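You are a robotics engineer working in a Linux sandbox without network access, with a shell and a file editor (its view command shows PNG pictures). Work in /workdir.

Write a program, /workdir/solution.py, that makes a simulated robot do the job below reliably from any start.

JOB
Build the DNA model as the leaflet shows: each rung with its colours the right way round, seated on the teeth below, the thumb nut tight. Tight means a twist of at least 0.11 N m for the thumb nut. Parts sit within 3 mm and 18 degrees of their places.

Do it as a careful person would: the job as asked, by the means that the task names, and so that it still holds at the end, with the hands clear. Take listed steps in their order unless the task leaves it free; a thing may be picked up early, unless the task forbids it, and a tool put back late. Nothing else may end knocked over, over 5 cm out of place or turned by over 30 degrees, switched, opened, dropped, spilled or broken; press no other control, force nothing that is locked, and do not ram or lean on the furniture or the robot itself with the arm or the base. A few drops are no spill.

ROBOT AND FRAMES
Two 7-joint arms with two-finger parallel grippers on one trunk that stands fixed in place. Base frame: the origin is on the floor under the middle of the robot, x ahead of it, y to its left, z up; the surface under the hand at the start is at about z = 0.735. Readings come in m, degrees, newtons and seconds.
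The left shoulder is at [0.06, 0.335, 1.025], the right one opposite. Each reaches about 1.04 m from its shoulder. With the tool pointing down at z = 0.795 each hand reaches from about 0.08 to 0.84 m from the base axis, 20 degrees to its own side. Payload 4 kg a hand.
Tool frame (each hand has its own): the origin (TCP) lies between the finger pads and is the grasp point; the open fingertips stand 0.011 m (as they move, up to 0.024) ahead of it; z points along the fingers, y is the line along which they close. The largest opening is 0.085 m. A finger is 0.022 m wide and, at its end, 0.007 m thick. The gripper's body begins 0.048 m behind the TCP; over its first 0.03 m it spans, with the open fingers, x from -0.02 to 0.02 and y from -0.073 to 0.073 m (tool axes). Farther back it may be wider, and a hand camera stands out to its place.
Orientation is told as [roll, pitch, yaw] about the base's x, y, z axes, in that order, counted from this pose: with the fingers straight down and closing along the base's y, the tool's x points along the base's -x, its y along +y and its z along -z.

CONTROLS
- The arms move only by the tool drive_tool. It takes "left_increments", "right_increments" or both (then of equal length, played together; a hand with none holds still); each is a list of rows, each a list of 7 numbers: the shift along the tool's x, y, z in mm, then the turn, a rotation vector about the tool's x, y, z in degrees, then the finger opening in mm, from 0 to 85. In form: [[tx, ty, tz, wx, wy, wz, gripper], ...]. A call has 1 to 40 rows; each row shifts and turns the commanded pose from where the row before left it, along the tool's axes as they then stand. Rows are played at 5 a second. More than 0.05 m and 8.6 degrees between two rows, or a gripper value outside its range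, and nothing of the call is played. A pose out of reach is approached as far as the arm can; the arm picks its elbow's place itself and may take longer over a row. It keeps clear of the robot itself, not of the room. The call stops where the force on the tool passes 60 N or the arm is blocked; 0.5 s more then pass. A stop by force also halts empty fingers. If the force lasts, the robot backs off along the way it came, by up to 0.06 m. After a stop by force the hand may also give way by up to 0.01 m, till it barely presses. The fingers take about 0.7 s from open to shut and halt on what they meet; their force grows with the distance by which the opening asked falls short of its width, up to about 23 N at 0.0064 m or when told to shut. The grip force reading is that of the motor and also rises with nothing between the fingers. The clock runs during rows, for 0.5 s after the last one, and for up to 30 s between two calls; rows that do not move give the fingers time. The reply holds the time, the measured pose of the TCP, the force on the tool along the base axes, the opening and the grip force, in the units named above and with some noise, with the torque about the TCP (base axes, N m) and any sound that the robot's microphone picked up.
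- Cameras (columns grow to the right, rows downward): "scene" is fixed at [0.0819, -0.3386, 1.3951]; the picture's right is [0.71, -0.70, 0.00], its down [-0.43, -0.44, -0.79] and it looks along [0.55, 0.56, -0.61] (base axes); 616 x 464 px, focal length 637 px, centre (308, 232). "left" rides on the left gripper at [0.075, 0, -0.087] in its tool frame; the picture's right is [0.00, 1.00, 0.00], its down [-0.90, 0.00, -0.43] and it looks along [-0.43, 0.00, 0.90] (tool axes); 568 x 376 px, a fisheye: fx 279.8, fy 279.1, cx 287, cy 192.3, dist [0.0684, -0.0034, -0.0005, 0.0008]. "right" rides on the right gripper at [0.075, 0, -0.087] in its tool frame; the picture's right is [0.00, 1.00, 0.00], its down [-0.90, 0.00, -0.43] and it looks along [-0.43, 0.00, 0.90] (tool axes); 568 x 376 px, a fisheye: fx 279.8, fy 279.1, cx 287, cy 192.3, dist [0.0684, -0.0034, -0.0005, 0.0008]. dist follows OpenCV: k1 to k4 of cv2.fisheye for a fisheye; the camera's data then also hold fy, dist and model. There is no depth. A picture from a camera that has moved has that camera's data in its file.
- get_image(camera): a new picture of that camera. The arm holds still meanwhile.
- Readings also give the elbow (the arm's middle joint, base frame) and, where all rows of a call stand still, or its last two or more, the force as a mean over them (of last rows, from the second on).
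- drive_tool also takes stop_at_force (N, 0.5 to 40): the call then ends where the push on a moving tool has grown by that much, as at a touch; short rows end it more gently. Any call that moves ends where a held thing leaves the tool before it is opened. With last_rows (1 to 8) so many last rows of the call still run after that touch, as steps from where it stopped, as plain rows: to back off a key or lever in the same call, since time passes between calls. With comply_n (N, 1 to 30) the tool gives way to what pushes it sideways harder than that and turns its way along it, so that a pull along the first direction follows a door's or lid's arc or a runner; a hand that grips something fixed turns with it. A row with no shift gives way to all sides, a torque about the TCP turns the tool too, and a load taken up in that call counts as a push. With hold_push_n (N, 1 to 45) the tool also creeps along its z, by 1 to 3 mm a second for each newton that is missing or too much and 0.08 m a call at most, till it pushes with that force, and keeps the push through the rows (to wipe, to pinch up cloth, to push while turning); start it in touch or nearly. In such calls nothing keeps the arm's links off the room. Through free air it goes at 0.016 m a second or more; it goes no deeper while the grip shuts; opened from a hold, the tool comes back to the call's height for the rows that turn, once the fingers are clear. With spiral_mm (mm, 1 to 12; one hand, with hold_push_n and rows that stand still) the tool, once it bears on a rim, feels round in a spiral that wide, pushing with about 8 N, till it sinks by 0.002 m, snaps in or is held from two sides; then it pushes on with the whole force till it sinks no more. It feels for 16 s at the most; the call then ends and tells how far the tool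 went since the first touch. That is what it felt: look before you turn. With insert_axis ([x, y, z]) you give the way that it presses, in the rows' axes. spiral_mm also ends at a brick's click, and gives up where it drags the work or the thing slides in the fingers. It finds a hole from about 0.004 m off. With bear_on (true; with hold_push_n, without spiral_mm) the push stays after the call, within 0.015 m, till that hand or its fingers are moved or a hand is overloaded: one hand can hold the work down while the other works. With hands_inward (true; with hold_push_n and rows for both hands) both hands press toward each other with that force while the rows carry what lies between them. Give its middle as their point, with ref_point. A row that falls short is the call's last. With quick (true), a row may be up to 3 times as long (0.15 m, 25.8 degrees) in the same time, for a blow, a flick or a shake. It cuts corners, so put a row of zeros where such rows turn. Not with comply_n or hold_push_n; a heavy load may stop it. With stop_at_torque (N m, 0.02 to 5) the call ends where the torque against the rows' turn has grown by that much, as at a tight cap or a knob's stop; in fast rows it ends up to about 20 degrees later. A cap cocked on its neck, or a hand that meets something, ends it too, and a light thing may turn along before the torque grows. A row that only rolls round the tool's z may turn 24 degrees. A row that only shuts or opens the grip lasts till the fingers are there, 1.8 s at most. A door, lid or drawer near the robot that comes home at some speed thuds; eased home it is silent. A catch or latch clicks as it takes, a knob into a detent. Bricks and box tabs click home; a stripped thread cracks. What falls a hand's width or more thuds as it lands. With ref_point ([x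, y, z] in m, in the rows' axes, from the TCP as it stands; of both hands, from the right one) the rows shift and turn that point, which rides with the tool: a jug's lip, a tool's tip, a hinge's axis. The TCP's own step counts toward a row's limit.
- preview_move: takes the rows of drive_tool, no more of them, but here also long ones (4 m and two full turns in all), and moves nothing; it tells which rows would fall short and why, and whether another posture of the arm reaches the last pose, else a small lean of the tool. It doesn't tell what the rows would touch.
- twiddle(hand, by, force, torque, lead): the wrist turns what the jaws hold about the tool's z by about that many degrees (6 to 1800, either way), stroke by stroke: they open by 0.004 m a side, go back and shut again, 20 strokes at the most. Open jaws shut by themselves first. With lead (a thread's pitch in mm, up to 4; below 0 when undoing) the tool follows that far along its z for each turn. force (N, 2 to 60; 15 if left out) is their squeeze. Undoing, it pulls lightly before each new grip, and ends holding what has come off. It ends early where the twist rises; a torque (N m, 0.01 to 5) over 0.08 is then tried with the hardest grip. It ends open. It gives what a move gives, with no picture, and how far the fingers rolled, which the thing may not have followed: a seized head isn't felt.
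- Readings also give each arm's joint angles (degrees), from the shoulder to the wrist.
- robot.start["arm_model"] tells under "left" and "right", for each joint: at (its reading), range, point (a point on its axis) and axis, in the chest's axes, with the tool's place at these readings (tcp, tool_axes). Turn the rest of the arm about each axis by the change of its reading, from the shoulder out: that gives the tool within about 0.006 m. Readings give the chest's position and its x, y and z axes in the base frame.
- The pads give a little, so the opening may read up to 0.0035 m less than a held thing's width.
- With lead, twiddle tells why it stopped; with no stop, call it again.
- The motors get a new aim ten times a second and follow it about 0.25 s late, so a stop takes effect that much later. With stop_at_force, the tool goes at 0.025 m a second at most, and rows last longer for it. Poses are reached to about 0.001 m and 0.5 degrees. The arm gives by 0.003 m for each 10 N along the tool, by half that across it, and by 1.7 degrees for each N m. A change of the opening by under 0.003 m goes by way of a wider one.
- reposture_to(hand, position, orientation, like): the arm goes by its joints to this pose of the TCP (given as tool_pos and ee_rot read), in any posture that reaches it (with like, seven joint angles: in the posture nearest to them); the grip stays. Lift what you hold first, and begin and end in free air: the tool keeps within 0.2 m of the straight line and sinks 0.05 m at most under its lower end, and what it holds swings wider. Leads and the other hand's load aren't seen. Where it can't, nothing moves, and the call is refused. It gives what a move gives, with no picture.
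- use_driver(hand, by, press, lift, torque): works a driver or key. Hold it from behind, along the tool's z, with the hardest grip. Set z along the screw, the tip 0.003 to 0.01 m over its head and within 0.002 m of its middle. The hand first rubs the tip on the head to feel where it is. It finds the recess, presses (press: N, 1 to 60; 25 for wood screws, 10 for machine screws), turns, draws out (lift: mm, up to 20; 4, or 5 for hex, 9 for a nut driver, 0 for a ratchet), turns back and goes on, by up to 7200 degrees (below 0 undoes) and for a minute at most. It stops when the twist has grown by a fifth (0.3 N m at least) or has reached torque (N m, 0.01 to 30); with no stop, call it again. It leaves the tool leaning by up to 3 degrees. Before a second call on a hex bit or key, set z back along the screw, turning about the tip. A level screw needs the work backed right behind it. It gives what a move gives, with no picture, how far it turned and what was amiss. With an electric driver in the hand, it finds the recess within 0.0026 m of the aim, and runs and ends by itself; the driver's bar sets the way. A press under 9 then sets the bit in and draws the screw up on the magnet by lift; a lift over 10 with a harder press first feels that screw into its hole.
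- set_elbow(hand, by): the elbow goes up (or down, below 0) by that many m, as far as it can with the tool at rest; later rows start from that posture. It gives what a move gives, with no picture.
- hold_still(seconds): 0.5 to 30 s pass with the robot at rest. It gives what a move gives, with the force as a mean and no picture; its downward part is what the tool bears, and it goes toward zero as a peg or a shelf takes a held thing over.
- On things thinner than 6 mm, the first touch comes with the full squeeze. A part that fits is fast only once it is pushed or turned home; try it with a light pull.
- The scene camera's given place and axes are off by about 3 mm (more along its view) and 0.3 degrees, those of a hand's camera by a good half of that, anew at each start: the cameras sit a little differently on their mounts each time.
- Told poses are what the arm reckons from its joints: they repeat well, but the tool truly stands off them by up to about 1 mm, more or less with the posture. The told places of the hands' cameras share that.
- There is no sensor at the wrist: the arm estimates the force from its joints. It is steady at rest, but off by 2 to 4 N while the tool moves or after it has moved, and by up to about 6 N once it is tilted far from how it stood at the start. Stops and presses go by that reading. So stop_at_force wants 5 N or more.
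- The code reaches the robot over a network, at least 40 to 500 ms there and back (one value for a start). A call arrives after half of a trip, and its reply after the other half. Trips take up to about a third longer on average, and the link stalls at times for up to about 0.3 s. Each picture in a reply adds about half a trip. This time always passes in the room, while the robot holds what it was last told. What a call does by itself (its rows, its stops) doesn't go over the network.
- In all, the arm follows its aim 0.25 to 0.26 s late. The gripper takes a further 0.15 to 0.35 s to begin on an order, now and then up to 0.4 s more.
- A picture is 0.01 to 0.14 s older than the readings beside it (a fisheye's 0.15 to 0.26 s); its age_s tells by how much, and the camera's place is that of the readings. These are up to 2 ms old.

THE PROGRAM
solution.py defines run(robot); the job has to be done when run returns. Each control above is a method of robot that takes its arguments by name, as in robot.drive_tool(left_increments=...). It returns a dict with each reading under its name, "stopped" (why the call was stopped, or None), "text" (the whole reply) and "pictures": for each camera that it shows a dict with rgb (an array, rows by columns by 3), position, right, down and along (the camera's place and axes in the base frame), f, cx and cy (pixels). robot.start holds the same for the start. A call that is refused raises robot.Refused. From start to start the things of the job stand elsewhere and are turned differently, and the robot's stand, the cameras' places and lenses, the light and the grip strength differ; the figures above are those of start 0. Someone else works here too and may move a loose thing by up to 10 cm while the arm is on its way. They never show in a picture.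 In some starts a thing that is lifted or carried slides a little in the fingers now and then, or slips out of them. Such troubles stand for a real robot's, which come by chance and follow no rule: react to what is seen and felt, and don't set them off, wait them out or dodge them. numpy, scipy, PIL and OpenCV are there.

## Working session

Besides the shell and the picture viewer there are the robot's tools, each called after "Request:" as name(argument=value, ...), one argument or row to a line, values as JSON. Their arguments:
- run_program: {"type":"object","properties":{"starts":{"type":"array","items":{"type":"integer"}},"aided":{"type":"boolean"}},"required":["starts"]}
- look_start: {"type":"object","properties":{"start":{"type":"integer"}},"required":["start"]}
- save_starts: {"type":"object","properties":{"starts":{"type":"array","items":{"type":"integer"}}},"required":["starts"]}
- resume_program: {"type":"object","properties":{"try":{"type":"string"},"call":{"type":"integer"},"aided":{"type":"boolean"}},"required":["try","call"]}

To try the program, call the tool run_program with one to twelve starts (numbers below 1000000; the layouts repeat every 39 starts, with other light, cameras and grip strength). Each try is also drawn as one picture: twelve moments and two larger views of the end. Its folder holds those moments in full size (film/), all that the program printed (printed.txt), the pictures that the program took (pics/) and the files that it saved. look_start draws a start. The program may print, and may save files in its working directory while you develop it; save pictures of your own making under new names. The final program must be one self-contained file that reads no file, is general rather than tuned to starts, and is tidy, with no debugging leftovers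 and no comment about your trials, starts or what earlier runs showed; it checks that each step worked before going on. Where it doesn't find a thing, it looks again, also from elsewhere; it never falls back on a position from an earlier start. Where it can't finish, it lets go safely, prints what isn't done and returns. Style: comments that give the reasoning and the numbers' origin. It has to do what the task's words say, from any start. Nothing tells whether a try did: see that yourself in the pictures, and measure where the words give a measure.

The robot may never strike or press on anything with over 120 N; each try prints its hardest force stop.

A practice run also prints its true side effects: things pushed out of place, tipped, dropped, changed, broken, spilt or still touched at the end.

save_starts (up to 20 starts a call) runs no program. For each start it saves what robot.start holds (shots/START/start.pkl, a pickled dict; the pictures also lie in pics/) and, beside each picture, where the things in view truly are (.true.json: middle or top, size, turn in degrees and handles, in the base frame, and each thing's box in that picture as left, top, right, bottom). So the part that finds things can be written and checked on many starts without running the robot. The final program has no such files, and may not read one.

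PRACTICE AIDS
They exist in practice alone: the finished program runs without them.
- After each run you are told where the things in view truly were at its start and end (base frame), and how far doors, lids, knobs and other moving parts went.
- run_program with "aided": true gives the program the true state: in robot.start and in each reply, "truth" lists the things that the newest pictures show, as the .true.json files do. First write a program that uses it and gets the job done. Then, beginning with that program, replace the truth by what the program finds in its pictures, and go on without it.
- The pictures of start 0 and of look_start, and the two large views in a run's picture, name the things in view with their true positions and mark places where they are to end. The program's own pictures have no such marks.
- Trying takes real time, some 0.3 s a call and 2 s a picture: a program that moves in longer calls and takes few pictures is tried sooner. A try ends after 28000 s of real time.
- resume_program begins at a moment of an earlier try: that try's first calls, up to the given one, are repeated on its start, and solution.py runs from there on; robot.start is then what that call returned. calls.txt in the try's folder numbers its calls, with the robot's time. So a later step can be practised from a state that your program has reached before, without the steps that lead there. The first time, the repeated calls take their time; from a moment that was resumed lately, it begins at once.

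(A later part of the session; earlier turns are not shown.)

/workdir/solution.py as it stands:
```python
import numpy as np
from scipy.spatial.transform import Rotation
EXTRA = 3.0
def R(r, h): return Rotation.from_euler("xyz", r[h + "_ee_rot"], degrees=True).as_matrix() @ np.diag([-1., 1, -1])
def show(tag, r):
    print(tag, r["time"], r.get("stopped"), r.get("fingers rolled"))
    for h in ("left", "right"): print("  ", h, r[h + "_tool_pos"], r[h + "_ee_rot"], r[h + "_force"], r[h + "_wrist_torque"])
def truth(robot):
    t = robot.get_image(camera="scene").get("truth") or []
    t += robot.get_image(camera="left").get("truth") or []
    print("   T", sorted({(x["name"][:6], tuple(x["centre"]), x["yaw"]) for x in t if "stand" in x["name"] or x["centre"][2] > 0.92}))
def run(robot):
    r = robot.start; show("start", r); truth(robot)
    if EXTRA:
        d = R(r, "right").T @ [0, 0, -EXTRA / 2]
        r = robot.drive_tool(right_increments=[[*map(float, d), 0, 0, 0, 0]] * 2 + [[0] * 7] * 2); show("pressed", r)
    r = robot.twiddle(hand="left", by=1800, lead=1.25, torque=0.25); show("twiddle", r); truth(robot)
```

Request:
resume_program(
  try="022_start259",
  call=828,
  aided=true,
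)

```text
start 259: the program ran to its end; ended at 2068 s after 6 calls; force stops 0; side effects: dna stand is still touched; picture: runs/024_start259/film.png
truly, at the start (base frame, m): helix stand middle [0.442, 0.084, 0.842], turned 39.0 degrees; green and red rung middle [0.49, 0.401, 0.761], turned -93.0 degrees; blue and yellow rung middle [0.671, 0.434, 0.753], turned -17.0 degrees; green and red rung middle [0.591, -0.089, 0.761], turned -97.0 degrees; blue and yellow rung middle [0.483, 0.277, 0.761], turned -93.0 degrees; blue and yellow rung middle [0.653, 0.268, 0.761], turned -93.0 degrees; green and red rung middle [0.576, -0.213, 0.761], turned -97.0 degrees; blue and yellow rung middle [0.575, 0.396, 0.761], turned -93.0 degrees; green and red rung middle [0.507, -0.079, 0.761], turned -97.0 degrees; green and red rung middle [0.675, -0.1, 0.761], turned -97.0 degrees; blue and yellow rung middle [0.568, 0.272, 0.761], turned -93.0 degrees; green and red rung middle [0.492, -0.202, 0.761], turned -97.0 degrees; thumb nut middle [0.649, -0.204, 0.754], turned 124.0 degrees; rung board middle [0.584, -0.151, 0.747], turned -97.0 degrees; folded blue t-shirt middle [0.576, -0.467, 0.766], turned -89.0 degrees; folded green t-shirt middle [0.578, -0.463, 0.745], turned -91.0 degrees
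truly, at the end (base frame, m): helix stand middle [0.437, 0.08, 0.842], turned 26.0 degrees; green and red rung middle [0.437, 0.08, 0.776], turned 25.0 degrees; blue and yellow rung middle [0.437, 0.08, 0.911], turned -35.0 degrees; green and red rung middle [0.437, 0.08, 0.881], turned 78.0 degrees; blue and yellow rung middle [0.437, 0.08, 0.836], turned -23.0 degrees; blue and yellow rung middle [0.437, 0.08, 0.791], turned 58.0 degrees; green and red rung middle [0.437, 0.08, 0.896], turned 111.0 degrees; blue and yellow rung middle [0.437, 0.08, 0.866], turned -136.0 degrees; green and red rung middle [0.437, 0.08, 0.806], turned -89.0 degrees; green and red rung middle [0.437, 0.08, 0.926], turned -1.0 degrees; blue and yellow rung middle [0.437, 0.08, 0.821], turned -56.0 degrees; green and red rung middle [0.437, 0.08, 0.851], turned -170.0 degrees; thumb nut middle [0.437, 0.08, 0.943], turned -12.0 degrees; rung board middle [0.583, -0.151, 0.747], turned -97.0 degrees; rung board middle [0.571, 0.334, 0.747], turned -93.0 degrees; helix leaflet middle [0.902, 0.167, 0.868], turned -89.0 degrees
start 2003.7 None None
   left [0.441, 0.0847, 0.9644] [-0.2, 0.1, 149.9] [-2.2, -1.8, 2.1] [0.36, -0.19, 0.1]
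   right [0.4854, 0.0374, 0.7794] [-0.5, -45.1, 130.5] [-1.6, -0.4, 11.7] [0.02, 0.05, -0.12]
   T [('green ', (0.44, 0.085, 0.926), 26.0), ('helix ', (0.439, 0.085, 0.842), 41.0), ('thumb ', (0.439, 0.085, 0.944), 100.0)]
pressed 2006.7 None None
   left [0.4409, 0.0846, 0.9645] [-0.2, 0.2, 149.9] [-1.4, -2.1, 1.9] [0.43, -0.17, 0.09]
   right [0.4854, 0.0373, 0.7794] [-0.7, -45.2, 130.6] [-1.3, -2.2, 16.3] [0.13, 0.11, -0.18]
twiddle 2066.4 the twist at the wrist rose to the torque asked for 429.0
   left [0.4366, 0.0803, 0.9621] [0.0, -0.1, 130.7] [-1.1, -2.8, 0.1] [0.3, -0.13, 0.05]
   right [0.4862, 0.036, 0.7795] [-0.5, -45.2, 130.5] [0.7, -3.8, 5.6] [0.0, -0.07, -0.11]
   T [('green ', (0.437, 0.08, 0.926), -1.0), ('helix ', (0.437, 0.08, 0.842), 26.0), ('thumb ', (0.437, 0.08, 0.943), -12.0)]
```

```bash
cd /workdir && cat > probe2.py <<'E'
import numpy as np
from scipy.spatial.transform import Rotation
def R(r, h): return Rotation.from_euler("xyz", r[h + "_ee_rot"], degrees=True).as_matrix() @ np.diag([-1., 1, -1])
def line(robot, tag, r):
    t = robot.get_image(camera="left").get("truth") or []
    T = {x["name"][:5]: x for x in t if "stand" in x["name"] or x["centre"][2] > 0.92}
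    s, n, g = T.get("helix"), T.get("thumb"), T.get("green")
    f = lambda x: "-" if x is None else "%s %s t%s" % (np.round(1000 * np.array(x["centre"]), 1).tolist(), x["yaw"], x.get("tilt"))
    print(tag, "L", np.round(1000 * np.array(r["left_tool_pos"]), 1).tolist(), r["left_ee_rot"][2], r["left_force"], "Tz", r["left_wrist_torque"][2], "| R", r["right_force"], "| stand", f(s), "nut", f(n), "top", g and g["yaw"], "rel", s and n and (n["yaw"] - s["yaw"] + 180) % 360 - 180)
def run(robot):
    r = robot.start; line(robot, "start", r)
    r = robot.twiddle(hand="left", by=200, lead=1.25, torque=0.25); line(robot, "tw %s %s" % (r["fingers rolled"], r["stopped"]), r)
    for stroke in range(3):
        back = (r["left_ee_rot"][2] - 195 + 180) % 360 - 180
        r = robot.drive_tool(left_increments=[[0] * 6 + [45]] * 3 + [[0, 0, 0, 0, 0, back / 6, 45]] * 6 + [[0] * 6 + [0]] * 5); line(robot, "grip", r)
        for k in range(6):
            r = robot.drive_tool(left_increments=[[0, 0, 0.017, 0, 0, 5, 0]] * 3); line(robot, "  roll", r)
E
cp probe2.py solution.py
```

```text
(no output)
```

Request:
resume_program(
  try="022_start259",
  call=828,
  aided=true,
)

```text
start 259: the program ran to its end; ended at 2089 s after 45 calls; force stops 0; side effects: dna knob is still touched; picture: runs/025_start259/film.png
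truly, at the start (base frame, m): helix stand middle [0.442, 0.084, 0.842], turned 39.0 degrees; green and red rung middle [0.49, 0.401, 0.761], turned -93.0 degrees; blue and yellow rung middle [0.671, 0.434, 0.753], turned -17.0 degrees; green and red rung middle [0.591, -0.089, 0.761], turned -97.0 degrees; blue and yellow rung middle [0.483, 0.277, 0.761], turned -93.0 degrees; blue and yellow rung middle [0.653, 0.268, 0.761], turned -93.0 degrees; green and red rung middle [0.576, -0.213, 0.761], turned -97.0 degrees; blue and yellow rung middle [0.575, 0.396, 0.761], turned -93.0 degrees; green and red rung middle [0.507, -0.079, 0.761], turned -97.0 degrees; green and red rung middle [0.675, -0.1, 0.761], turned -97.0 degrees; blue and yellow rung middle [0.568, 0.272, 0.761], turned -93.0 degrees; green and red rung middle [0.492, -0.202, 0.761], turned -97.0 degrees; thumb nut middle [0.649, -0.204, 0.754], turned 124.0 degrees; rung board middle [0.584, -0.151, 0.747], turned -97.0 degrees; folded blue t-shirt middle [0.576, -0.467, 0.766], turned -89.0 degrees; folded green t-shirt middle [0.578, -0.463, 0.745], turned -91.0 degrees
truly, at the end (base frame, m): helix stand middle [0.431, 0.083, 0.842], turned -45.0 degrees; green and red rung middle [0.431, 0.083, 0.777], turned -45.0 degrees; blue and yellow rung middle [0.431, 0.083, 0.911], turned -94.0 degrees; green and red rung middle [0.431, 0.083, 0.881], turned 18.0 degrees; blue and yellow rung middle [0.431, 0.083, 0.836], turned -84.0 degrees; blue and yellow rung middle [0.431, 0.083, 0.792], turned -10.0 degrees; green and red rung middle [0.431, 0.083, 0.896], turned 52.0 degrees; blue and yellow rung middle [0.431, 0.083, 0.866], turned 165.0 degrees; green and red rung middle [0.431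, 0.083, 0.806], turned -154.0 degrees; green and red rung middle [0.431, 0.083, 0.926], turned -60.0 degrees; blue and yellow rung middle [0.431, 0.083, 0.821], turned -119.0 degrees; green and red rung middle [0.431, 0.083, 0.851], turned 131.0 degrees; thumb nut middle [0.431, 0.083, 0.943], turned 6.0 degrees; rung board middle [0.583, -0.151, 0.747], turned -97.0 degrees; rung board middle [0.571, 0.334, 0.747], turned -93.0 degrees; helix leaflet middle [0.902, 0.167, 0.868], turned -89.0 degrees
.5] | stand [437.0, 85.0, 843.0] 41.0 t1 nut [436.0, 83.0, 944.0] 128.0 t1 top 25.0 rel 87.0
grip L [431.6, 85.2, 963.9] -165.4 [0.5, -5.5, -1.9] Tz 0.1 | R [-1.2, -0.4, 13.3] | stand [438.0, 87.0, 842.0] 41.0 t0 nut [438.0, 87.0, 943.0] 128.0 t0 top 25.0 rel 87.0
  roll L [431.5, 86.7, 963.7] 179.7 [-1.9, -4.8, 3.5] Tz 0.11 | R [-0.9, -0.6, 12.4] | stand [438.0, 87.0, 842.0] 41.0 t0 nut [438.0, 87.0, 943.0] 113.0 t0 top 25.0 rel 72.0
  roll L [431.7, 88.4, 963.6] 164.6 [0.6, -4.1, 1.4] Tz 0.1 | R [-1.0, -0.1, 12.3] | stand [438.0, 87.0, 842.0] 41.0 t0 nut [438.0, 87.0, 943.0] 98.0 t0 top 24.0 rel 57.0
  roll L [432.4, 90.0, 963.6] 150.4 [2.1, -1.9, 2.4] Tz 0.37 | R [-1.8, -2.2, 13.8] | stand [439.0, 86.0, 842.0] 39.0 t0 nut [439.0, 86.0, 943.0] 92.0 t0 top 22.0 rel 53.0
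  roll L [432.4, 90.7, 964.3] 135.4 [0.7, 0.4, 0.5] Tz 0.37 | R [-1.3, -4.4, 14.2] | stand [440.0, 85.0, 843.0] 38.0 t1 nut [440.0, 83.0, 944.0] 91.0 t1 top 21.0 rel 53.0
  roll L [433.2, 90.9, 965.5] 120.1 [2.1, 1.3, 6.0] Tz 0.29 | R [-0.5, -4.3, 15.7] | stand [440.0, 82.0, 844.0] 39.0 t2 nut [441.0, 79.0, 945.0] 91.0 t2 top 22.0 rel 52.0
  roll L [428.4, 89.0, 961.1] 107.1 [-3.0, 0.2, -1.7] Tz 0.11 | R [1.1, -3.6, 3.2] | stand [443.0, 78.0, 846.0] 43.0 t6 nut [449.0, 71.0, 946.0] 108.0 t6 top 27.0 rel 65.0
grip L [429.9, 86.1, 963.8] -164.9 [1.4, -4.8, 1.0] Tz -0.06 | R [0.0, -2.1, 4.5] | stand [436.0, 87.0, 842.0] 42.0 t0 nut [436.0, 88.0, 943.0] 93.0 t0 top 26.0 rel 51.0
  roll L [429.8, 88.8, 963.3] -179.3 [-3.1, -4.7, 1.5] Tz 0.34 | R [0.1, -2.1, 2.1] | stand [436.0, 89.0, 842.0] 27.0 t0 nut [436.0, 89.0, 943.0] 79.0 t0 top 12.0 rel 52.0
  roll L [429.1, 88.9, 963.4] 165.3 [-3.1, -4.2, 3.3] Tz 0.28 | R [1.0, -1.9, 2.7] | stand [435.0, 88.0, 842.0] 12.0 t0 nut [435.0, 88.0, 943.0] 64.0 t0 top -3.0 rel 52.0
  roll L [430.0, 89.4, 963.2] 150.5 [-2.1, -1.0, 4.2] Tz 0.26 | R [1.3, -1.2, 2.2] | stand [435.0, 87.0, 842.0] -2.0 t0 nut [435.0, 87.0, 943.0] 49.0 t0 top -17.0 rel 51.0
  roll L [428.6, 88.7, 963.2] 135.5 [-5.1, -4.6, 2.3] Tz 0.29 | R [0.6, -1.0, 1.9] | stand [433.0, 85.0, 842.0] -17.0 t0 nut [433.0, 85.0, 943.0] 35.0 t0 top -32.0 rel 52.0
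  roll L [429.9, 88.7, 963.1] 120.7 [-2.8, -4.0, 2.7] Tz 0.38 | R [1.6, -1.1, 1.8] | stand [433.0, 84.0, 842.0] -31.0 t0 nut [433.0, 84.0, 943.0] 21.0 t0 top -46.0 rel 52.0
  roll L [429.6, 88.5, 963.0] 105.5 [-3.6, -2.1, 2.2] Tz 0.19 | R [-0.4, -2.6, 1.7] | stand [431.0, 83.0, 842.0] -45.0 t0 nut [431.0, 83.0, 943.0] 6.0 t0 top -60.0 rel 51.0
```

```bash
cd /workdir && cut -c1-230 runs/025_start259/printed.txt | head -12; cat runs/025_start259/calls.txt | head -8;  grep -l "twiddle" runs/*/log.txt | wc -l; for f in runs/018_start{14,19,22,21,17,2,26}/log.txt runs/019_start*/log.txt; do echo $f; grep -E " nut [0-9]|twiddle" $f | cut -c1-330; done
```

```text
start L [441.0, 84.7, 964.4] 149.9 [-2.2, -1.8, 2.1] Tz 0.1 | R [-1.6, -0.4, 11.7] | stand [439.0, 85.0, 842.0] 41.0 t0 nut [439.0, 85.0, 944.0] 100.0 t0 top 26.0 rel 59.0
tw 200.0 None L [431.2, 87.7, 963.2] 130.0 [-1.7, -4.8, -0.5] Tz 0.0 | R [1.2, -1.3, 11.9] | stand [439.0, 87.0, 842.0] 40.0 t0 nut [439.0, 87.0, 943.0] -141.0 t0 top 25.0 rel 179.0
grip L [431.8, 85.0, 963.3] -165.2 [-0.3, -5.4, -1.9] Tz 0.03 | R [0.0, 0.3, 11.8] | stand [439.0, 87.0, 842.0] 40.0 t0 nut [439.0, 87.0, 943.0] -142.0 t0 top 25.0 rel 178.0
  roll L [431.5, 86.7, 963.5] 179.9 [0.3, -4.2, -0.7] Tz 0.02 | R [0.4, 0.5, 11.7] | stand [439.0, 87.0, 842.0] 40.0 t0 nut [439.0, 87.0, 943.0] -157.0 t0 top 25.0 rel 163.0
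  roll L [431.6, 88.2, 963.5] 164.9 [-1.0, -1.4, -0.1] Tz 0.01 | R [-1.1, 0.3, 13.1] | stand [438.0, 86.0, 842.0] 40.0 t0 nut [438.0, 86.0, 943.0] -172.0 t0 top 25.0 rel 148.0
  roll L [431.8, 89.4, 963.8] 150.1 [-1.3, -1.5, 1.9] Tz 0.15 | R [-0.3, -1.1, 12.9] | stand [438.0, 86.0, 842.0] 40.0 t0 nut [438.0, 86.0, 943.0] 173.0 t0 top 25.0 rel 133.0
  roll L [432.2, 89.8, 964.0] 135.2 [2.4, -1.7, 2.6] Tz 0.15 | R [-0.4, -1.4, 12.7] | stand [438.0, 86.0, 842.0] 40.0 t1 nut [437.0, 85.0, 943.0] 158.0 t1 top 25.0 rel 118.0
  roll L [432.8, 89.6, 964.0] 120.2 [1.8, -0.7, 3.3] Tz 0.02 | R [-1.6, -1.4, 13.4] | stand [437.0, 85.0, 843.0] 41.0 t1 nut [436.0, 84.0, 944.0] 143.0 t1 top 25.0 rel 102.0
  roll L [433.3, 89.6, 964.2] 105.3 [0.7, 0.2, 1.1] Tz 0.34 | R [-2.1, -1.2, 14.5] | stand [437.0, 85.0, 843.0] 41.0 t1 nut [436.0, 83.0, 944.0] 128.0 t1 top 25.0 rel 87.0
grip L [431.6, 85.2, 963.9] -165.4 [0.5, -5.5, -1.9] Tz 0.1 | R [-1.2, -0.4, 13.3] | stand [438.0, 87.0, 842.0] 41.0 t0 nut [438.0, 87.0, 943.0] 128.0 t0 top 25.0 rel 87.0
  roll L [431.5, 86.7, 963.7] 179.7 [-1.9, -4.8, 3.5] Tz 0.11 | R [-0.9, -0.6, 12.4] | stand [438.0, 87.0, 842.0] 41.0 t0 nut [438.0, 87.0, 943.0] 113.0 t0 top 25.0 rel 72.0
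  roll L [431.7, 88.4, 963.6] 164.6 [0.6, -4.1, 1.4] Tz 0.1 | R [-1.0, -0.1, 12.3] | stand [438.0, 87.0, 842.0] 41.0 t0 nut [438.0, 87.0, 943.0] 98.0 t0 top 24.0 rel 57.0
1 0.3 s preview_move
2 4.8 s drive_tool
3 5.3 s get_image
4 5.9 s preview_move
5 10.1 s drive_tool
6 15.3 s reposture_to
7 15.7 s preview_move
8 19.3 s drive_tool
23
runs/018_start14/log.txt
1334.1 nut 158 [390.0, 138.5, 948.7, 0.0, 0.0, 0.0] 0.86 gap 5.9 [('helix', [0.389, 0.138, 0.842], -29.0), ('green', [0.389, 0.138, 0.926], -40.0), ('thumb', [0.389, 0.138, 0.95], -65.0)]
1403.4 twiddle None 950.0 [389.2, 138.7, 967.0, 179.7, 0.4, 99.6] [-1.6, -5.0, 13.9]
1414.2 nut 160 [390.1, 138.4, 946.0, -0.0, -0.0, 0.0] 0.9 gap 3.3 [('helix', [0.389, 0.138, 0.842], -29.0), ('green', [0.389, 0.138, 0.926], -40.0), ('thumb', [0.389, 0.138, 0.947], 65.0)]
1483.0 twiddle None 880.0 [388.9, 138.3, 964.7, 179.1, 0.0, 169.7] [-1.1, -3.8, 13.8]
1492.4 nut 162 [390.3, 138.7, 942.3, 0.0, -0.0, 0.0] 0.85 gap -0.5 [('helix', [0.389, 0.138, 0.842], -29.0), ('green', [0.389, 0.138, 0.926], -40.0), ('thumb', [0.389, 0.138, 0.944], -96.0)]
1527.6 twiddle the twist at the wrist rose to the torque asked for 266.0 [388.0, 138.2, 956.5, -179.6, -0.4, -80.9] [-2.1, -2.8, 12.1]
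1536.2 nut 164 [389.6, 138.8, 942.6, 0.0, -0.0, 0.0] 0.89 gap -0.2 [('helix', [0.388, 0.139, 0.842], -29.0), ('green', [0.388, 0.139, 0.926], -41.0), ('thumb', [0.388, 0.139, 0.943], -21.0)]
runs/018_start19/log.txt
1477.9 nut 174 [419.1, 201.9, 948.4, 0.0, -0.0, 0.0] 0.94 gap 6.0 [('helix', [0.42, 0.201, 0.842], -170.0), ('green', [0.42, 0.202, 0.926], 175.0), ('thumb', [0.42, 0.201, 0.95], -159.0)]
1548.0 twiddle None 960.0 [418.6, 201.9, 966.5, 179.3, 0.3, 119.6] [-4.2, 0.4, 9.7]
1559.2 nut 176 [419.3, 202.3, 945.6, 0.0, -0.0, 0.0] 0.97 gap 3.7 [('helix', [0.42, 0.202, 0.842], -170.0), ('green', [0.42, 0.202, 0.926], 175.0), ('thumb', [0.42, 0.202, 0.947], -44.0)]
1628.5 twiddle None 890.0 [419.0, 201.6, 963.4, -179.4, 0.1, -170.7] [-3.1, -1.0, 9.7]
1638.0 nut 178 [419.3, 202.2, 942.7, -0.0, -0.0, 0.0] 0.92 gap 0.8 [('helix', [0.42, 0.202, 0.842], -170.0), ('green', [0.42, 0.202, 0.926], 175.0), ('thumb', [0.42, 0.202, 0.944], 145.0)]
1679.3 twiddle the twist at the wrist rose to the torque asked for 251.0 [418.0, 201.9, 956.1, 179.9, 0.2, -33.6] [-3.0, 2.6, 10.0]
1687.7 nut 180 [416.1, 203.5, 943.6, 0.0, -0.0, 0.0] 0.9 gap 1.9 [('helix', [0.416, 0.203, 0.842], -167.0), ('green', [0.416, 0.203, 0.926], -171.0), ('thumb', [0.416, 0.203, 0.943], -110.0)]
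runs/018_start22/log.txt
1545.2 nut 193 [422.9, 141.2, 948.9, 0.0, -0.0, 0.0] 0.91 gap 6.4 [('helix', [0.422, 0.141, 0.842], -44.0), ('green', [0.421, 0.142, 0.926], -60.0), ('thumb', [0.422, 0.141, 0.95], -90.0)]
1614.3 twiddle None 940.0 [422.3, 141.1, 966.9, 179.8, 0.7, 110.6] [-0.2, -3.1, 9.6]
1623.8 nut 195 [423.2, 141.1, 945.6, 0.0, -0.0, -0.0] 0.86 gap 3.6 [('helix', [0.422, 0.141, 0.842], -44.0), ('green', [0.422, 0.142, 0.926], -60.0), ('thumb', [0.422, 0.141, 0.947], 51.0)]
1691.5 twiddle None 870.0 [422.4, 140.6, 963.3, 179.3, 0.2, -179.9] [-0.4, -2.4, 9.7]
1699.8 nut 197 [423.5, 141.1, 943.1, 0.0, -0.0, -0.0] 0.82 gap 0.8 [('helix', [0.422, 0.141, 0.842], -45.0), ('green', [0.422, 0.142, 0.926], -60.0), ('thumb', [0.422, 0.141, 0.944], -102.0)]
1736.1 twiddle the twist at the wrist rose to the torque asked for 290.0 [425.2, 139.8, 956.1, -179.9, 0.8, -103.5] [-1.4, -0.6, 9.2]
1744.4 nut 199 [426.3, 139.8, 942.0, 0.0, -0.0, -0.0] 0.9 gap -0.5 [('helix', [0.425, 0.14, 0.842], -49.0), ('green', [0.425, 0.14, 0.926], -64.0), ('thumb', [0.425, 0.14, 0.943], -61.0)]
runs/018_start21/log.txt
1527.0 nut 187 [460.0, 239.7, 949.4, 0.0, -0.0, 0.0] 0.9 gap 6.9 [('helix', [0.46, 0.239, 0.842], 157.0), ('green', [0.46, 0.239, 0.926], 141.0), ('thumb', [0.46, 0.239, 0.95], -46.0)]
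1596.3 twiddle None 950.0 [459.8, 238.8, 966.1, 179.4, -0.1, 130.2] [-4.3, -2.5, 7.8]
1605.7 nut 189 [460.1, 239.5, 946.7, 0.0, 0.0, -0.0] 0.94 gap 4.3 [('helix', [0.46, 0.239, 0.842], 157.0), ('green', [0.46, 0.239, 0.926], 141.0), ('thumb', [0.46, 0.239, 0.947], 86.0)]
1674.0 twiddle None 880.0 [459.7, 238.8, 964.0, 179.0, 0.1, -159.2] [-4.8, -3.5, 8.3]
1682.8 nut 191 [459.7, 239.7, 943.2, 0.0, -0.0, 0.0] 0.9 gap 0.7 [('helix', [0.46, 0.239, 0.842], 157.0), ('green', [0.46, 0.239, 0.926], 141.0), ('thumb', [0.46, 0.239, 0.944], -75.0)]
1727.1 twiddle the twist at the wrist rose to the torque asked for 353.0 [460.4, 240.1, 960.8, 180.0, 0.2, -18.0] [-4.8, -1.6, 6.7]
1734.2 nut 193 [459.8, 240.6, 942.9, 0.0, 0.0, 0.0] 0.91 gap 0.2 [('helix', [0.459, 0.24, 0.842], 158.0), ('green', [0.459, 0.24, 0.926], 142.0), ('thumb', [0.459, 0.24, 0.943], -93.0)]
runs/018_start17/log.txt
1584.8 nut 190 [672.5, 110.8, 948.2, 0.1, -0.0, 0.0] 0.91 gap 6.5 [('helix', [0.672, 0.111, 0.842], 30.0), ('green', [0.672, 0.111, 0.926], 13.0), ('thumb', [0.672, 0.111, 0.95], 134.0)]
1653.7 twiddle None 910.0 [671.9, 110.5, 964.9, 179.8, -0.1, 170.2] [-1.7, -0.8, 9.3]
1663.3 nut 192 [673.0, 110.9, 946.0, 0.0, -0.0, -0.0] 0.84 gap 4.4 [('helix', [0.672, 0.111, 0.842], 30.0), ('green', [0.672, 0.111, 0.926], 13.0), ('thumb', [0.672, 0.111, 0.947], -55.0)]
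1730.6 twiddle None 900.0 [671.8, 109.9, 964.1, 179.1, 0.0, 179.6] [-1.8, -1.6, 8.9]
1740.2 nut 194 [673.1, 110.9, 943.4, 0.1, -0.0, -0.0] 0.87 gap 1.3 [('helix', [0.672, 0.111, 0.842], 30.0), ('green', [0.672, 0.111, 0.926], 13.0), ('thumb', [0.672, 0.111, 0.944], 126.0)]
1775.7 twiddle the twist at the wrist rose to the torque asked for 296.0 [671.8, 110.6, 964.1, -179.9, 0.1, -68.3] [-0.7, -2.8, 8.3]
1783.6 nut 196 [673.1, 111.0, 942.2, 0.0, -0.0, -0.0] 0.81 gap 0.1 [('helix', [0.672, 0.111, 0.842], 29.0), ('green', [0.672, 0.111, 0.926], 13.0), ('thumb', [0.672, 0.111, 0.943], -176.0)]
runs/018_start2/log.txt
2652.9 nut 273 [572.1, 143.9, 948.8, -0.0, -0.0, 0.0] 0.89 gap 6.1 [('helix', [0.572, 0.144, 0.842], -20.0), ('green', [0.572, 0.144, 0.926], -33.0), ('thumb', [0.572, 0.144, 0.95], -87.0)]
2723.2 twiddle None 940.0 [572.0, 143.5, 963.9, 179.1, -0.2, 139.7] [-1.6, -4.9, 8.7]
2733.8 nut 275 [572.5, 143.3, 947.1, -0.0, 0.0, -0.0] 0.89 gap 4.1 [('helix', [0.572, 0.144, 0.842], -20.0), ('green', [0.572, 0.144, 0.926], -33.0), ('thumb', [0.572, 0.144, 0.947], 55.0)]
2803.5 twiddle None 930.0 [572.0, 143.3, 962.5, 179.0, -0.4, 149.9] [-1.3, -4.7, 10.3]
2813.8 nut 277 [572.7, 143.4, 944.5, 0.0, 0.0, -0.0] 0.83 gap 1.0 [('helix', [0.572, 0.144, 0.842], -20.0), ('green', [0.572, 0.144, 0.926], -33.0), ('thumb', [0.572, 0.144, 0.944], -156.0)]
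2846.9 twiddle the twist at the wrist rose to the torque asked for 223.0 [572.8, 143.2, 963.5, 179.6, 0.1, -61.1] [-0.4, -3.4, 10.7]
2855.7 nut 279 [574.0, 144.1, 943.8, -0.0, -0.0, -0.0] 0.88 gap 0.2 [('helix', [0.574, 0.145, 0.842], -22.0), ('green', [0.574, 0.144, 0.926], -35.0), ('thumb', [0.574, 0.145, 0.943], -46.0)]
runs/018_start26/log.txt
1949.0 nut 220 [627.2, 131.7, 947.8, -0.1, 0.0, -0.0] 0.92 gap 5.4 [('helix', [0.627, 0.132, 0.842], 167.0), ('green', [0.627, 0.132, 0.926], 150.0), ('thumb', [0.627, 0.132, 0.95], 113.0)]
2020.0 twiddle None 920.0 [628.2, 132.0, 965.6, -179.6, 0.4, 159.5] [-4.5, -2.9, 11.0]
2030.1 nut 222 [628.4, 131.6, 946.3, 0.0, 0.0, -0.0] 0.89 gap 4.1 [('helix', [0.627, 0.132, 0.842], 167.0), ('green', [0.627, 0.132, 0.926], 150.0), ('thumb', [0.627, 0.132, 0.947], -92.0)]
2099.5 twiddle None 890.0 [628.0, 131.6, 964.9, -179.6, 0.0, -170.9] [-3.9, -2.7, 10.9]
2109.7 nut 224 [628.5, 131.6, 943.4, 0.0, -0.0, 0.0] 0.93 gap 1.4 [('helix', [0.627, 0.132, 0.842], 167.0), ('green', [0.627, 0.132, 0.926], 150.0), ('thumb', [0.627, 0.132, 0.944], 97.0)]
2157.0 twiddle the twist at the wrist rose to the torque asked for 389.0 [627.3, 131.5, 962.9, 180.0, 0.7, 16.2] [-3.0, -2.6, 10.2]
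2164.4 nut 226 [628.4, 131.7, 942.2, 0.0, 0.0, 0.0] 0.94 gap 0.0 [('helix', [0.627, 0.132, 0.842], 167.0), ('green', [0.627, 0.132, 0.926], 150.0), ('thumb', [0.627, 0.132, 0.943], 61.0)]
runs/019_start6/log.txt
1529.2 nut 193 [621.4, 93.7, 948.8, -0.1, -0.0, 0.0] 0.88 gap 6.1 [('helix', [0.62, 0.094, 0.842], -174.0), ('green', [0.62, 0.094, 0.926], 169.0), ('thumb', [0.62, 0.094, 0.95], 179.0)]
1598.9 twiddle None 920.0 [621.5, 93.4, 964.5, 180.0, 0.7, 159.4] [-1.0, 0.1, 9.2]
1608.3 nut 195 [621.7, 93.5, 945.8, 0.0, -0.0, 0.0] 0.83 gap 3.8 [('helix', [0.62, 0.094, 0.842], -174.0), ('green', [0.62, 0.094, 0.926], 169.0), ('thumb', [0.62, 0.094, 0.947], -21.0)]
1676.2 twiddle None 900.0 [620.8, 93.1, 963.7, 179.4, 0.2, 179.5] [-0.7, 2.0, 7.8]
1685.2 nut 197 [622.0, 93.6, 943.3, 0.0, -0.0, 0.0] 0.91 gap 1.1 [('helix', [0.62, 0.094, 0.842], -174.0), ('green', [0.62, 0.094, 0.926], 169.0), ('thumb', [0.62, 0.094, 0.944], 164.0)]
1719.9 twiddle the twist at the wrist rose to the torque asked for 296.0 [620.9, 93.4, 961.9, -179.8, 0.1, -78.4] [-2.1, 1.1, 9.4]
1727.6 nut 199 [622.0, 93.5, 941.3, 0.0, -0.0, 0.0] 0.95 gap -0.3 [('helix', [0.62, 0.094, 0.842], -174.0), ('green', [0.62, 0.094, 0.926], 168.0), ('thumb', [0.62, 0.094, 0.943], -153.0)]
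runs/019_start7/log.txt
1633.0 nut 193 [510.5, 156.9, 948.1, 0.0, -0.0, 0.0] 0.92 gap 5.6 [('helix', [0.509, 0.157, 0.842], -87.0), ('green', [0.509, 0.157, 0.926], -101.0), ('thumb', [0.509, 0.157, 0.95], 179.0)]
1703.0 twiddle None 950.0 [510.3, 156.4, 965.6, 179.9, 0.4, 129.5] [0.1, 2.8, 11.5]
1712.5 nut 195 [510.8, 157.0, 945.2, 0.0, -0.0, 0.0] 0.9 gap 3.1 [('helix', [0.509, 0.157, 0.842], -87.0), ('green', [0.509, 0.157, 0.926], -101.0), ('thumb', [0.509, 0.157, 0.947], -51.0)]
1780.7 twiddle None 890.0 [510.7, 156.7, 960.0, 179.8, -0.6, -170.2] [0.8, 3.1, 10.3]
1789.5 nut 197 [511.5, 157.1, 942.7, 0.0, -0.0, -0.0] 0.93 gap 0.6 [('helix', [0.51, 0.158, 0.842], -87.0), ('green', [0.51, 0.157, 0.926], -101.0), ('thumb', [0.51, 0.158, 0.944], 141.0)]
1823.6 twiddle the twist at the wrist rose to the torque asked for 237.0 [511.6, 156.2, 963.2, 179.9, 0.0, -66.6] [-1.5, 2.8, 11.6]
1831.2 nut 199 [512.4, 156.6, 941.9, 0.0, 0.0, 0.0] 0.91 gap -0.3 [('helix', [0.511, 0.157, 0.842], -88.0), ('green', [0.51, 0.157, 0.926], -104.0), ('thumb', [0.511, 0.157, 0.943], -91.0)]
```

```bash
cd /workdir && cat > probe4.py <<'E'
import numpy as np
from scipy.spatial.transform import Rotation
def R(r, h): return Rotation.from_euler("xyz", r[h + "_ee_rot"], degrees=True).as_matrix() @ np.diag([-1., 1, -1])
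S = {}
def line(robot, tag, r, pic=True):
    txt = ""
    if pic:
        t = robot.get_image(camera="left").get("truth") or []
        T = {x["name"][:5]: x for x in t if "stand" in x["name"] or x["centre"][2] > 0.92}
        s, n, g = T.get("helix"), T.get("thumb"), T.get("green")
        if "n" not in S: print(n)
        if s and n:
            S["n"], S["rel"] = n, (n["yaw"] - s["yaw"] + 180) % 360 - 180
            txt = "st %s t%s nut %s top %s rel %s" % (s["yaw"], s.get("tilt"), np.round(1000 * np.array(n["centre"])).astype(int).tolist(), g and g["yaw"] - s["yaw"], S["rel"])
    print(tag, np.round(1000 * np.array(r["left_tool_pos"]), 1).tolist(), r["left_ee_rot"][2], r["left_force"], "Tz", r["left_wrist_torque"][2], "| R", r["right_tool_pos"][2], r["right_force"], r["right_wrist_torque"][2], "|", txt, r.get("sound") or "", r.get("stopped") or "")
def centre(robot, r, yaw):
    r = robot.drive_tool(left_increments=[[0] * 6 + [45]])
    d = R(r, "left").T @ (1000 * (np.array([*S["n"]["centre"][:2], 0.9638]) - r["left_tool_pos"]))
    back = (r["left_ee_rot"][2] - yaw + 180) % 360 - 180
    return robot.drive_tool(left_increments=[[*map(float, d), 0, 0, 0, 45]] + [[0, 0, 0, 0, 0, back / 8, 45]] * 8)
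def run(robot):
    r = robot.start; line(robot, "start", r)
    try:
        r = robot.drive_tool(right_increments=[[0] * 7] * 5, hold_push_n=20, bear_on=True, insert_axis=(R(r, "right").T @ [0, 0, -1]).tolist()); line(robot, "bear", r); print(r["text"][-300:])
    except robot.Refused as e: print("REFUSED", e)
    for stroke in range(2):
        r = centre(robot, r, 210)
        r = robot.drive_tool(left_increments=[[0] * 7] + [[0, 0, 0.07, 0, 0, 20, 0]] * 7); line(robot, "run", r)
    r = centre(robot, r, 210)
    r = robot.drive_tool(left_increments=[[0] * 7]); line(robot, "grip", r)
    for k in range(16):
        r = robot.drive_tool(left_increments=[[0, 0, 0, 0, 0, 10 if S["rel"] > 75 else 4, 0]]); line(robot, " roll", r)
        if k > 6 and S.get("last") == S["rel"] == S.get("last2"): break
        S["last2"], S["last"] = S.get("last"), S["rel"]
    for torque in (0.25, 0.4):
        r = centre(robot, r, 150); line(robot, "open", r)
        r = robot.twiddle(hand="left", by=90, lead=1.25, torque=torque); line(robot, "tw %s %s" % (torque, r["fingers rolled"]), r)
E
cp probe4.py solution.py
```

```text
(no output)
```

Request:
resume_program(
  try="022_start259",
  call=828,
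  aided=true,
)

```text
start 259: the program ran to its end; ended at 2094 s after 53 calls; force stops 0; side effects: dna stand is still touched; picture: runs/026_start259/film.png
truly, at the start (base frame, m): helix stand middle [0.442, 0.084, 0.842], turned 39.0 degrees; green and red rung middle [0.49, 0.401, 0.761], turned -93.0 degrees; blue and yellow rung middle [0.671, 0.434, 0.753], turned -17.0 degrees; green and red rung middle [0.591, -0.089, 0.761], turned -97.0 degrees; blue and yellow rung middle [0.483, 0.277, 0.761], turned -93.0 degrees; blue and yellow rung middle [0.653, 0.268, 0.761], turned -93.0 degrees; green and red rung middle [0.576, -0.213, 0.761], turned -97.0 degrees; blue and yellow rung middle [0.575, 0.396, 0.761], turned -93.0 degrees; green and red rung middle [0.507, -0.079, 0.761], turned -97.0 degrees; green and red rung middle [0.675, -0.1, 0.761], turned -97.0 degrees; blue and yellow rung middle [0.568, 0.272, 0.761], turned -93.0 degrees; green and red rung middle [0.492, -0.202, 0.761], turned -97.0 degrees; thumb nut middle [0.649, -0.204, 0.754], turned 124.0 degrees; rung board middle [0.584, -0.151, 0.747], turned -97.0 degrees; folded blue t-shirt middle [0.576, -0.467, 0.766], turned -89.0 degrees; folded green t-shirt middle [0.578, -0.463, 0.745], turned -91.0 degrees
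truly, at the end (base frame, m): helix stand middle [0.439, 0.085, 0.842], turned 41.0 degrees; green and red rung middle [0.439, 0.085, 0.776], turned 41.0 degrees; blue and yellow rung middle [0.439, 0.085, 0.911], turned -9.0 degrees; green and red rung middle [0.44, 0.085, 0.881], turned 103.0 degrees; blue and yellow rung middle [0.439, 0.085, 0.836], turned 1.0 degrees; blue and yellow rung middle [0.44, 0.085, 0.791], turned 76.0 degrees; green and red rung middle [0.439, 0.085, 0.896], turned 137.0 degrees; blue and yellow rung middle [0.439, 0.085, 0.866], turned -111.0 degrees; green and red rung middle [0.439, 0.085, 0.806], turned -69.0 degrees; green and red rung middle [0.44, 0.085, 0.926], turned 25.0 degrees; blue and yellow rung middle [0.439, 0.085, 0.821], turned -34.0 degrees; green and red rung middle [0.439, 0.085, 0.851], turned -145.0 degrees; thumb nut middle [0.439, 0.085, 0.943], turned 97.0 degrees; rung board middle [0.583, -0.151, 0.747], turned -97.0 degrees; rung board middle [0.571, 0.334, 0.747], turned -93.0 degrees; helix leaflet middle [0.902, 0.167, 0.868], turned -89.0 degrees
-15.0 rel 120.0  
 roll [439.2, 84.8, 964.2] 180.0 [-0.8, -8.9, 0.1] Tz 0.01 | R 0.7794 [-1.8, -2.5, 19.9] -0.07 | st 41.0 t0 nut [439, 85, 943] top -15.0 rel 110.0  
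 roll [439.2, 84.8, 964.2] 170.1 [-2.6, -6.3, 0.1] Tz 0.0 | R 0.7794 [-1.9, -1.8, 20.1] -0.03 | st 41.0 t0 nut [439, 85, 943] top -15.0 rel 101.0  
 roll [439.2, 84.9, 964.2] 160.1 [-0.4, -6.2, -0.9] Tz 0.2 | R 0.7794 [-2.2, -2.3, 20.3] -0.1 | st 41.0 t0 nut [439, 85, 943] top -15.0 rel 90.0  
 roll [439.2, 84.9, 964.1] 149.8 [-1.9, -5.6, 0.1] Tz 0.1 | R 0.7794 [-2.1, -2.2, 20.4] -0.11 | st 41.0 t0 nut [439, 85, 943] top -15.0 rel 80.0  
 roll [439.2, 84.9, 964.1] 139.9 [-0.9, -5.4, 2.1] Tz 0.02 | R 0.7794 [-1.8, -2.2, 19.8] -0.06 | st 41.0 t0 nut [439, 85, 943] top -15.0 rel 70.0  
 roll [439.2, 84.9, 964.1] 135.7 [0.3, -7.3, -0.4] Tz 0.04 | R 0.7794 [-1.6, -2.6, 19.9] -0.09 | st 41.0 t0 nut [439, 85, 943] top -15.0 rel 66.0  
 roll [439.2, 84.9, 964.0] 131.7 [0.0, -4.9, -0.1] Tz 0.17 | R 0.7794 [-1.4, -2.6, 19.8] -0.05 | st 41.0 t0 nut [439, 85, 943] top -16.0 rel 62.0  
 roll [439.2, 85.0, 964.0] 128.0 [0.8, -6.2, -0.7] Tz 0.08 | R 0.7794 [-1.4, -2.7, 20.1] -0.04 | st 41.0 t0 nut [439, 85, 943] top -16.0 rel 58.0  
 roll [439.2, 85.0, 964.0] 124.1 [-1.2, -3.9, 1.2] Tz 0.12 | R 0.7794 [-1.3, -2.9, 20.9] -0.05 | st 41.0 t0 nut [439, 85, 943] top -16.0 rel 55.0  
 roll [439.1, 85.3, 964.0] 120.7 [-2.3, -3.2, 0.9] Tz 0.39 | R 0.7794 [-1.4, -3.1, 21.2] -0.08 | st 41.0 t0 nut [439, 85, 943] top -16.0 rel 53.0  
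 roll [439.4, 85.0, 964.1] 116.5 [-0.4, -1.8, 1.0] Tz 0.38 | R 0.7793 [-1.6, -3.1, 20.5] -0.09 | st 41.0 t0 nut [440, 85, 943] top -16.0 rel 53.0  
 roll [439.5, 84.8, 964.1] 112.4 [-0.9, -0.6, 0.7] Tz 0.39 | R 0.7794 [-1.5, -3.1, 20.9] -0.08 | st 41.0 t0 nut [440, 85, 943] top -16.0 rel 53.0  
open [439.3, 84.8, 963.8] 149.9 [-1.3, -4.0, 0.8] Tz 0.03 | R 0.7794 [-2.3, -2.9, 20.1] -0.16 | st 41.0 t0 nut [439, 85, 943] top -16.0 rel 53.0  
tw 0.25 8.0 [438.8, 85.2, 964.2] 140.4 [-0.4, -3.9, -0.2] Tz -0.06 | R 0.7794 [-2.3, -2.3, 20.5] -0.13 | st 41.0 t0 nut [439, 85, 943] top -16.0 rel 56.0  the twist at the wrist rose to the torque asked for
open [439.8, 85.2, 962.8] 150.4 [-0.1, -2.5, 0.3] Tz 0.14 | R 0.7794 [-2.0, -2.1, 20.8] -0.11 | st 41.0 t0 nut [439, 85, 943] top -16.0 rel 56.0  
tw 0.4 18.0 [438.4, 85.9, 964.2] 131.5 [-3.3, -2.3, -0.8] Tz 0.11 | R 0.7794 [-3.3, -2.0, 20.8] -0.22 | st 41.0 t0 nut [439, 85, 943] top -16.0 rel 56.0  the twist at the wrist rose to the torque asked for
```

```bash
cd /workdir && cut -c1-260 runs/026_start259/printed.txt
```

```text
{'name': 'thumb nut', 'centre': [0.439, 0.085, 0.944], 'size': [0.03, 0.03, 0.014], 'yaw': 100.0, 'tilt': 0, 'foot_top_z': [0.937, 0.951]}
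start [441.0, 84.7, 964.4] 149.9 [-2.2, -1.8, 2.1] Tz 0.1 | R 0.7794 [-1.6, -0.4, 11.7] -0.12 | st 41.0 t0 nut [439, 85, 944] top -15.0 rel 59.0  
bear [440.8, 84.6, 964.6] 149.9 [-0.9, -2.8, 1.4] Tz 0.12 | R 0.7794 [-2.1, -2.9, 20.1] -0.14 | st 41.0 t0 nut [439, 85, 944] top -15.0 rel 59.0  
p_force: 26.0
right_joint angles: [0.1, 71.1, -42.3, 70.3, -3.7, 60.9, -69.8]
right_elbow: [0.4569, -0.3371, 1.1649]
right joints allow a turn about the tool's z of: [130.0, -280.0]
chest position: [-0.0002, 0.0001, 1.025]
chest axes: [[1.0, 0.0, 0.0004], [0.0, 1.0, 0.0001], [-0.0004, -0.0001, 1.0]]
run [439.6, 85.5, 963.3] 69.9 [0.5, -4.1, 1.7] Tz 0.02 | R 0.7794 [-1.6, -2.2, 19.3] 0.0 | st 41.0 t0 nut [439, 85, 944] top -15.0 rel -79.0  
run [439.5, 85.3, 964.1] 70.1 [-2.5, -2.8, 1.3] Tz 0.11 | R 0.7794 [-2.3, -2.6, 19.0] -0.14 | st 41.0 t0 nut [439, 85, 943] top -15.0 rel 140.0  
grip [439.2, 84.7, 964.3] -150.2 [-2.8, -6.2, -0.2] Tz 0.1 | R 0.7794 [-1.4, -2.8, 20.0] -0.08 | st 41.0 t0 nut [439, 85, 943] top -15.0 rel 140.0  
 roll [439.2, 84.7, 964.3] -160.1 [-1.8, -7.3, 1.5] Tz 0.16 | R 0.7794 [-1.2, -2.1, 20.0] -0.02 | st 41.0 t0 nut [439, 85, 943] top -15.0 rel 130.0  
 roll [439.2, 84.8, 964.3] -170.1 [-2.5, -7.5, 1.6] Tz 0.0 | R 0.7794 [-1.2, -2.2, 19.7] -0.02 | st 41.0 t0 nut [439, 85, 943] top -15.0 rel 120.0  
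 roll [439.2, 84.8, 964.2] 180.0 [-0.8, -8.9, 0.1] Tz 0.01 | R 0.7794 [-1.8, -2.5, 19.9] -0.07 | st 41.0 t0 nut [439, 85, 943] top -15.0 rel 110.0  
 roll [439.2, 84.8, 964.2] 170.1 [-2.6, -6.3, 0.1] Tz 0.0 | R 0.7794 [-1.9, -1.8, 20.1] -0.03 | st 41.0 t0 nut [439, 85, 943] top -15.0 rel 101.0  
 roll [439.2, 84.9, 964.2] 160.1 [-0.4, -6.2, -0.9] Tz 0.2 | R 0.7794 [-2.2, -2.3, 20.3] -0.1 | st 41.0 t0 nut [439, 85, 943] top -15.0 rel 90.0  
 roll [439.2, 84.9, 964.1] 149.8 [-1.9, -5.6, 0.1] Tz 0.1 | R 0.7794 [-2.1, -2.2, 20.4] -0.11 | st 41.0 t0 nut [439, 85, 943] top -15.0 rel 80.0  
 roll [439.2, 84.9, 964.1] 139.9 [-0.9, -5.4, 2.1] Tz 0.02 | R 0.7794 [-1.8, -2.2, 19.8] -0.06 | st 41.0 t0 nut [439, 85, 943] top -15.0 rel 70.0  
 roll [439.2, 84.9, 964.1] 135.7 [0.3, -7.3, -0.4] Tz 0.04 | R 0.7794 [-1.6, -2.6, 19.9] -0.09 | st 41.0 t0 nut [439, 85, 943] top -15.0 rel 66.0  
 roll [439.2, 84.9, 964.0] 131.7 [0.0, -4.9, -0.1] Tz 0.17 | R 0.7794 [-1.4, -2.6, 19.8] -0.05 | st 41.0 t0 nut [439, 85, 943] top -16.0 rel 62.0  
 roll [439.2, 85.0, 964.0] 128.0 [0.8, -6.2, -0.7] Tz 0.08 | R 0.7794 [-1.4, -2.7, 20.1] -0.04 | st 41.0 t0 nut [439, 85, 943] top -16.0 rel 58.0  
 roll [439.2, 85.0, 964.0] 124.1 [-1.2, -3.9, 1.2] Tz 0.12 | R 0.7794 [-1.3, -2.9, 20.9] -0.05 | st 41.0 t0 nut [439, 85, 943] top -16.0 rel 55.0  
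 roll [439.1, 85.3, 964.0] 120.7 [-2.3, -3.2, 0.9] Tz 0.39 | R 0.7794 [-1.4, -3.1, 21.2] -0.08 | st 41.0 t0 nut [439, 85, 943] top -16.0 rel 53.0  
 roll [439.4, 85.0, 964.1] 116.5 [-0.4, -1.8, 1.0] Tz 0.38 | R 0.7793 [-1.6, -3.1, 20.5] -0.09 | st 41.0 t0 nut [440, 85, 943] top -16.0 rel 53.0  
 roll [439.5, 84.8, 964.1] 112.4 [-0.9, -0.6, 0.7] Tz 0.39 | R 0.7794 [-1.5, -3.1, 20.9] -0.08 | st 41.0 t0 nut [440, 85, 943] top -16.0 rel 53.0  
open [439.3, 84.8, 963.8] 149.9 [-1.3, -4.0, 0.8] Tz 0.03 | R 0.7794 [-2.3, -2.9, 20.1] -0.16 | st 41.0 t0 nut [439, 85, 943] top -16.0 rel 53.0  
tw 0.25 8.0 [438.8, 85.2, 964.2] 140.4 [-0.4, -3.9, -0.2] Tz -0.06 | R 0.7794 [-2.3, -2.3, 20.5] -0.13 | st 41.0 t0 nut [439, 85, 943] top -16.0 rel 56.0  the twist at the wrist rose to the torque asked for
open [439.8, 85.2, 962.8] 150.4 [-0.1, -2.5, 0.3] Tz 0.14 | R 0.7794 [-2.0, -2.1, 20.8] -0.11 | st 41.0 t0 nut [439, 85, 943] top -16.0 rel 56.0  
tw 0.4 18.0 [438.4, 85.9, 964.2] 131.5 [-3.3, -2.3, -0.8] Tz 0.11 | R 0.7794 [-3.3, -2.0, 20.8] -0.22 | st 41.0 t0 nut [439, 85, 943] top -16.0 rel 56.0  the twist at the wrist rose to the torque asked for
```

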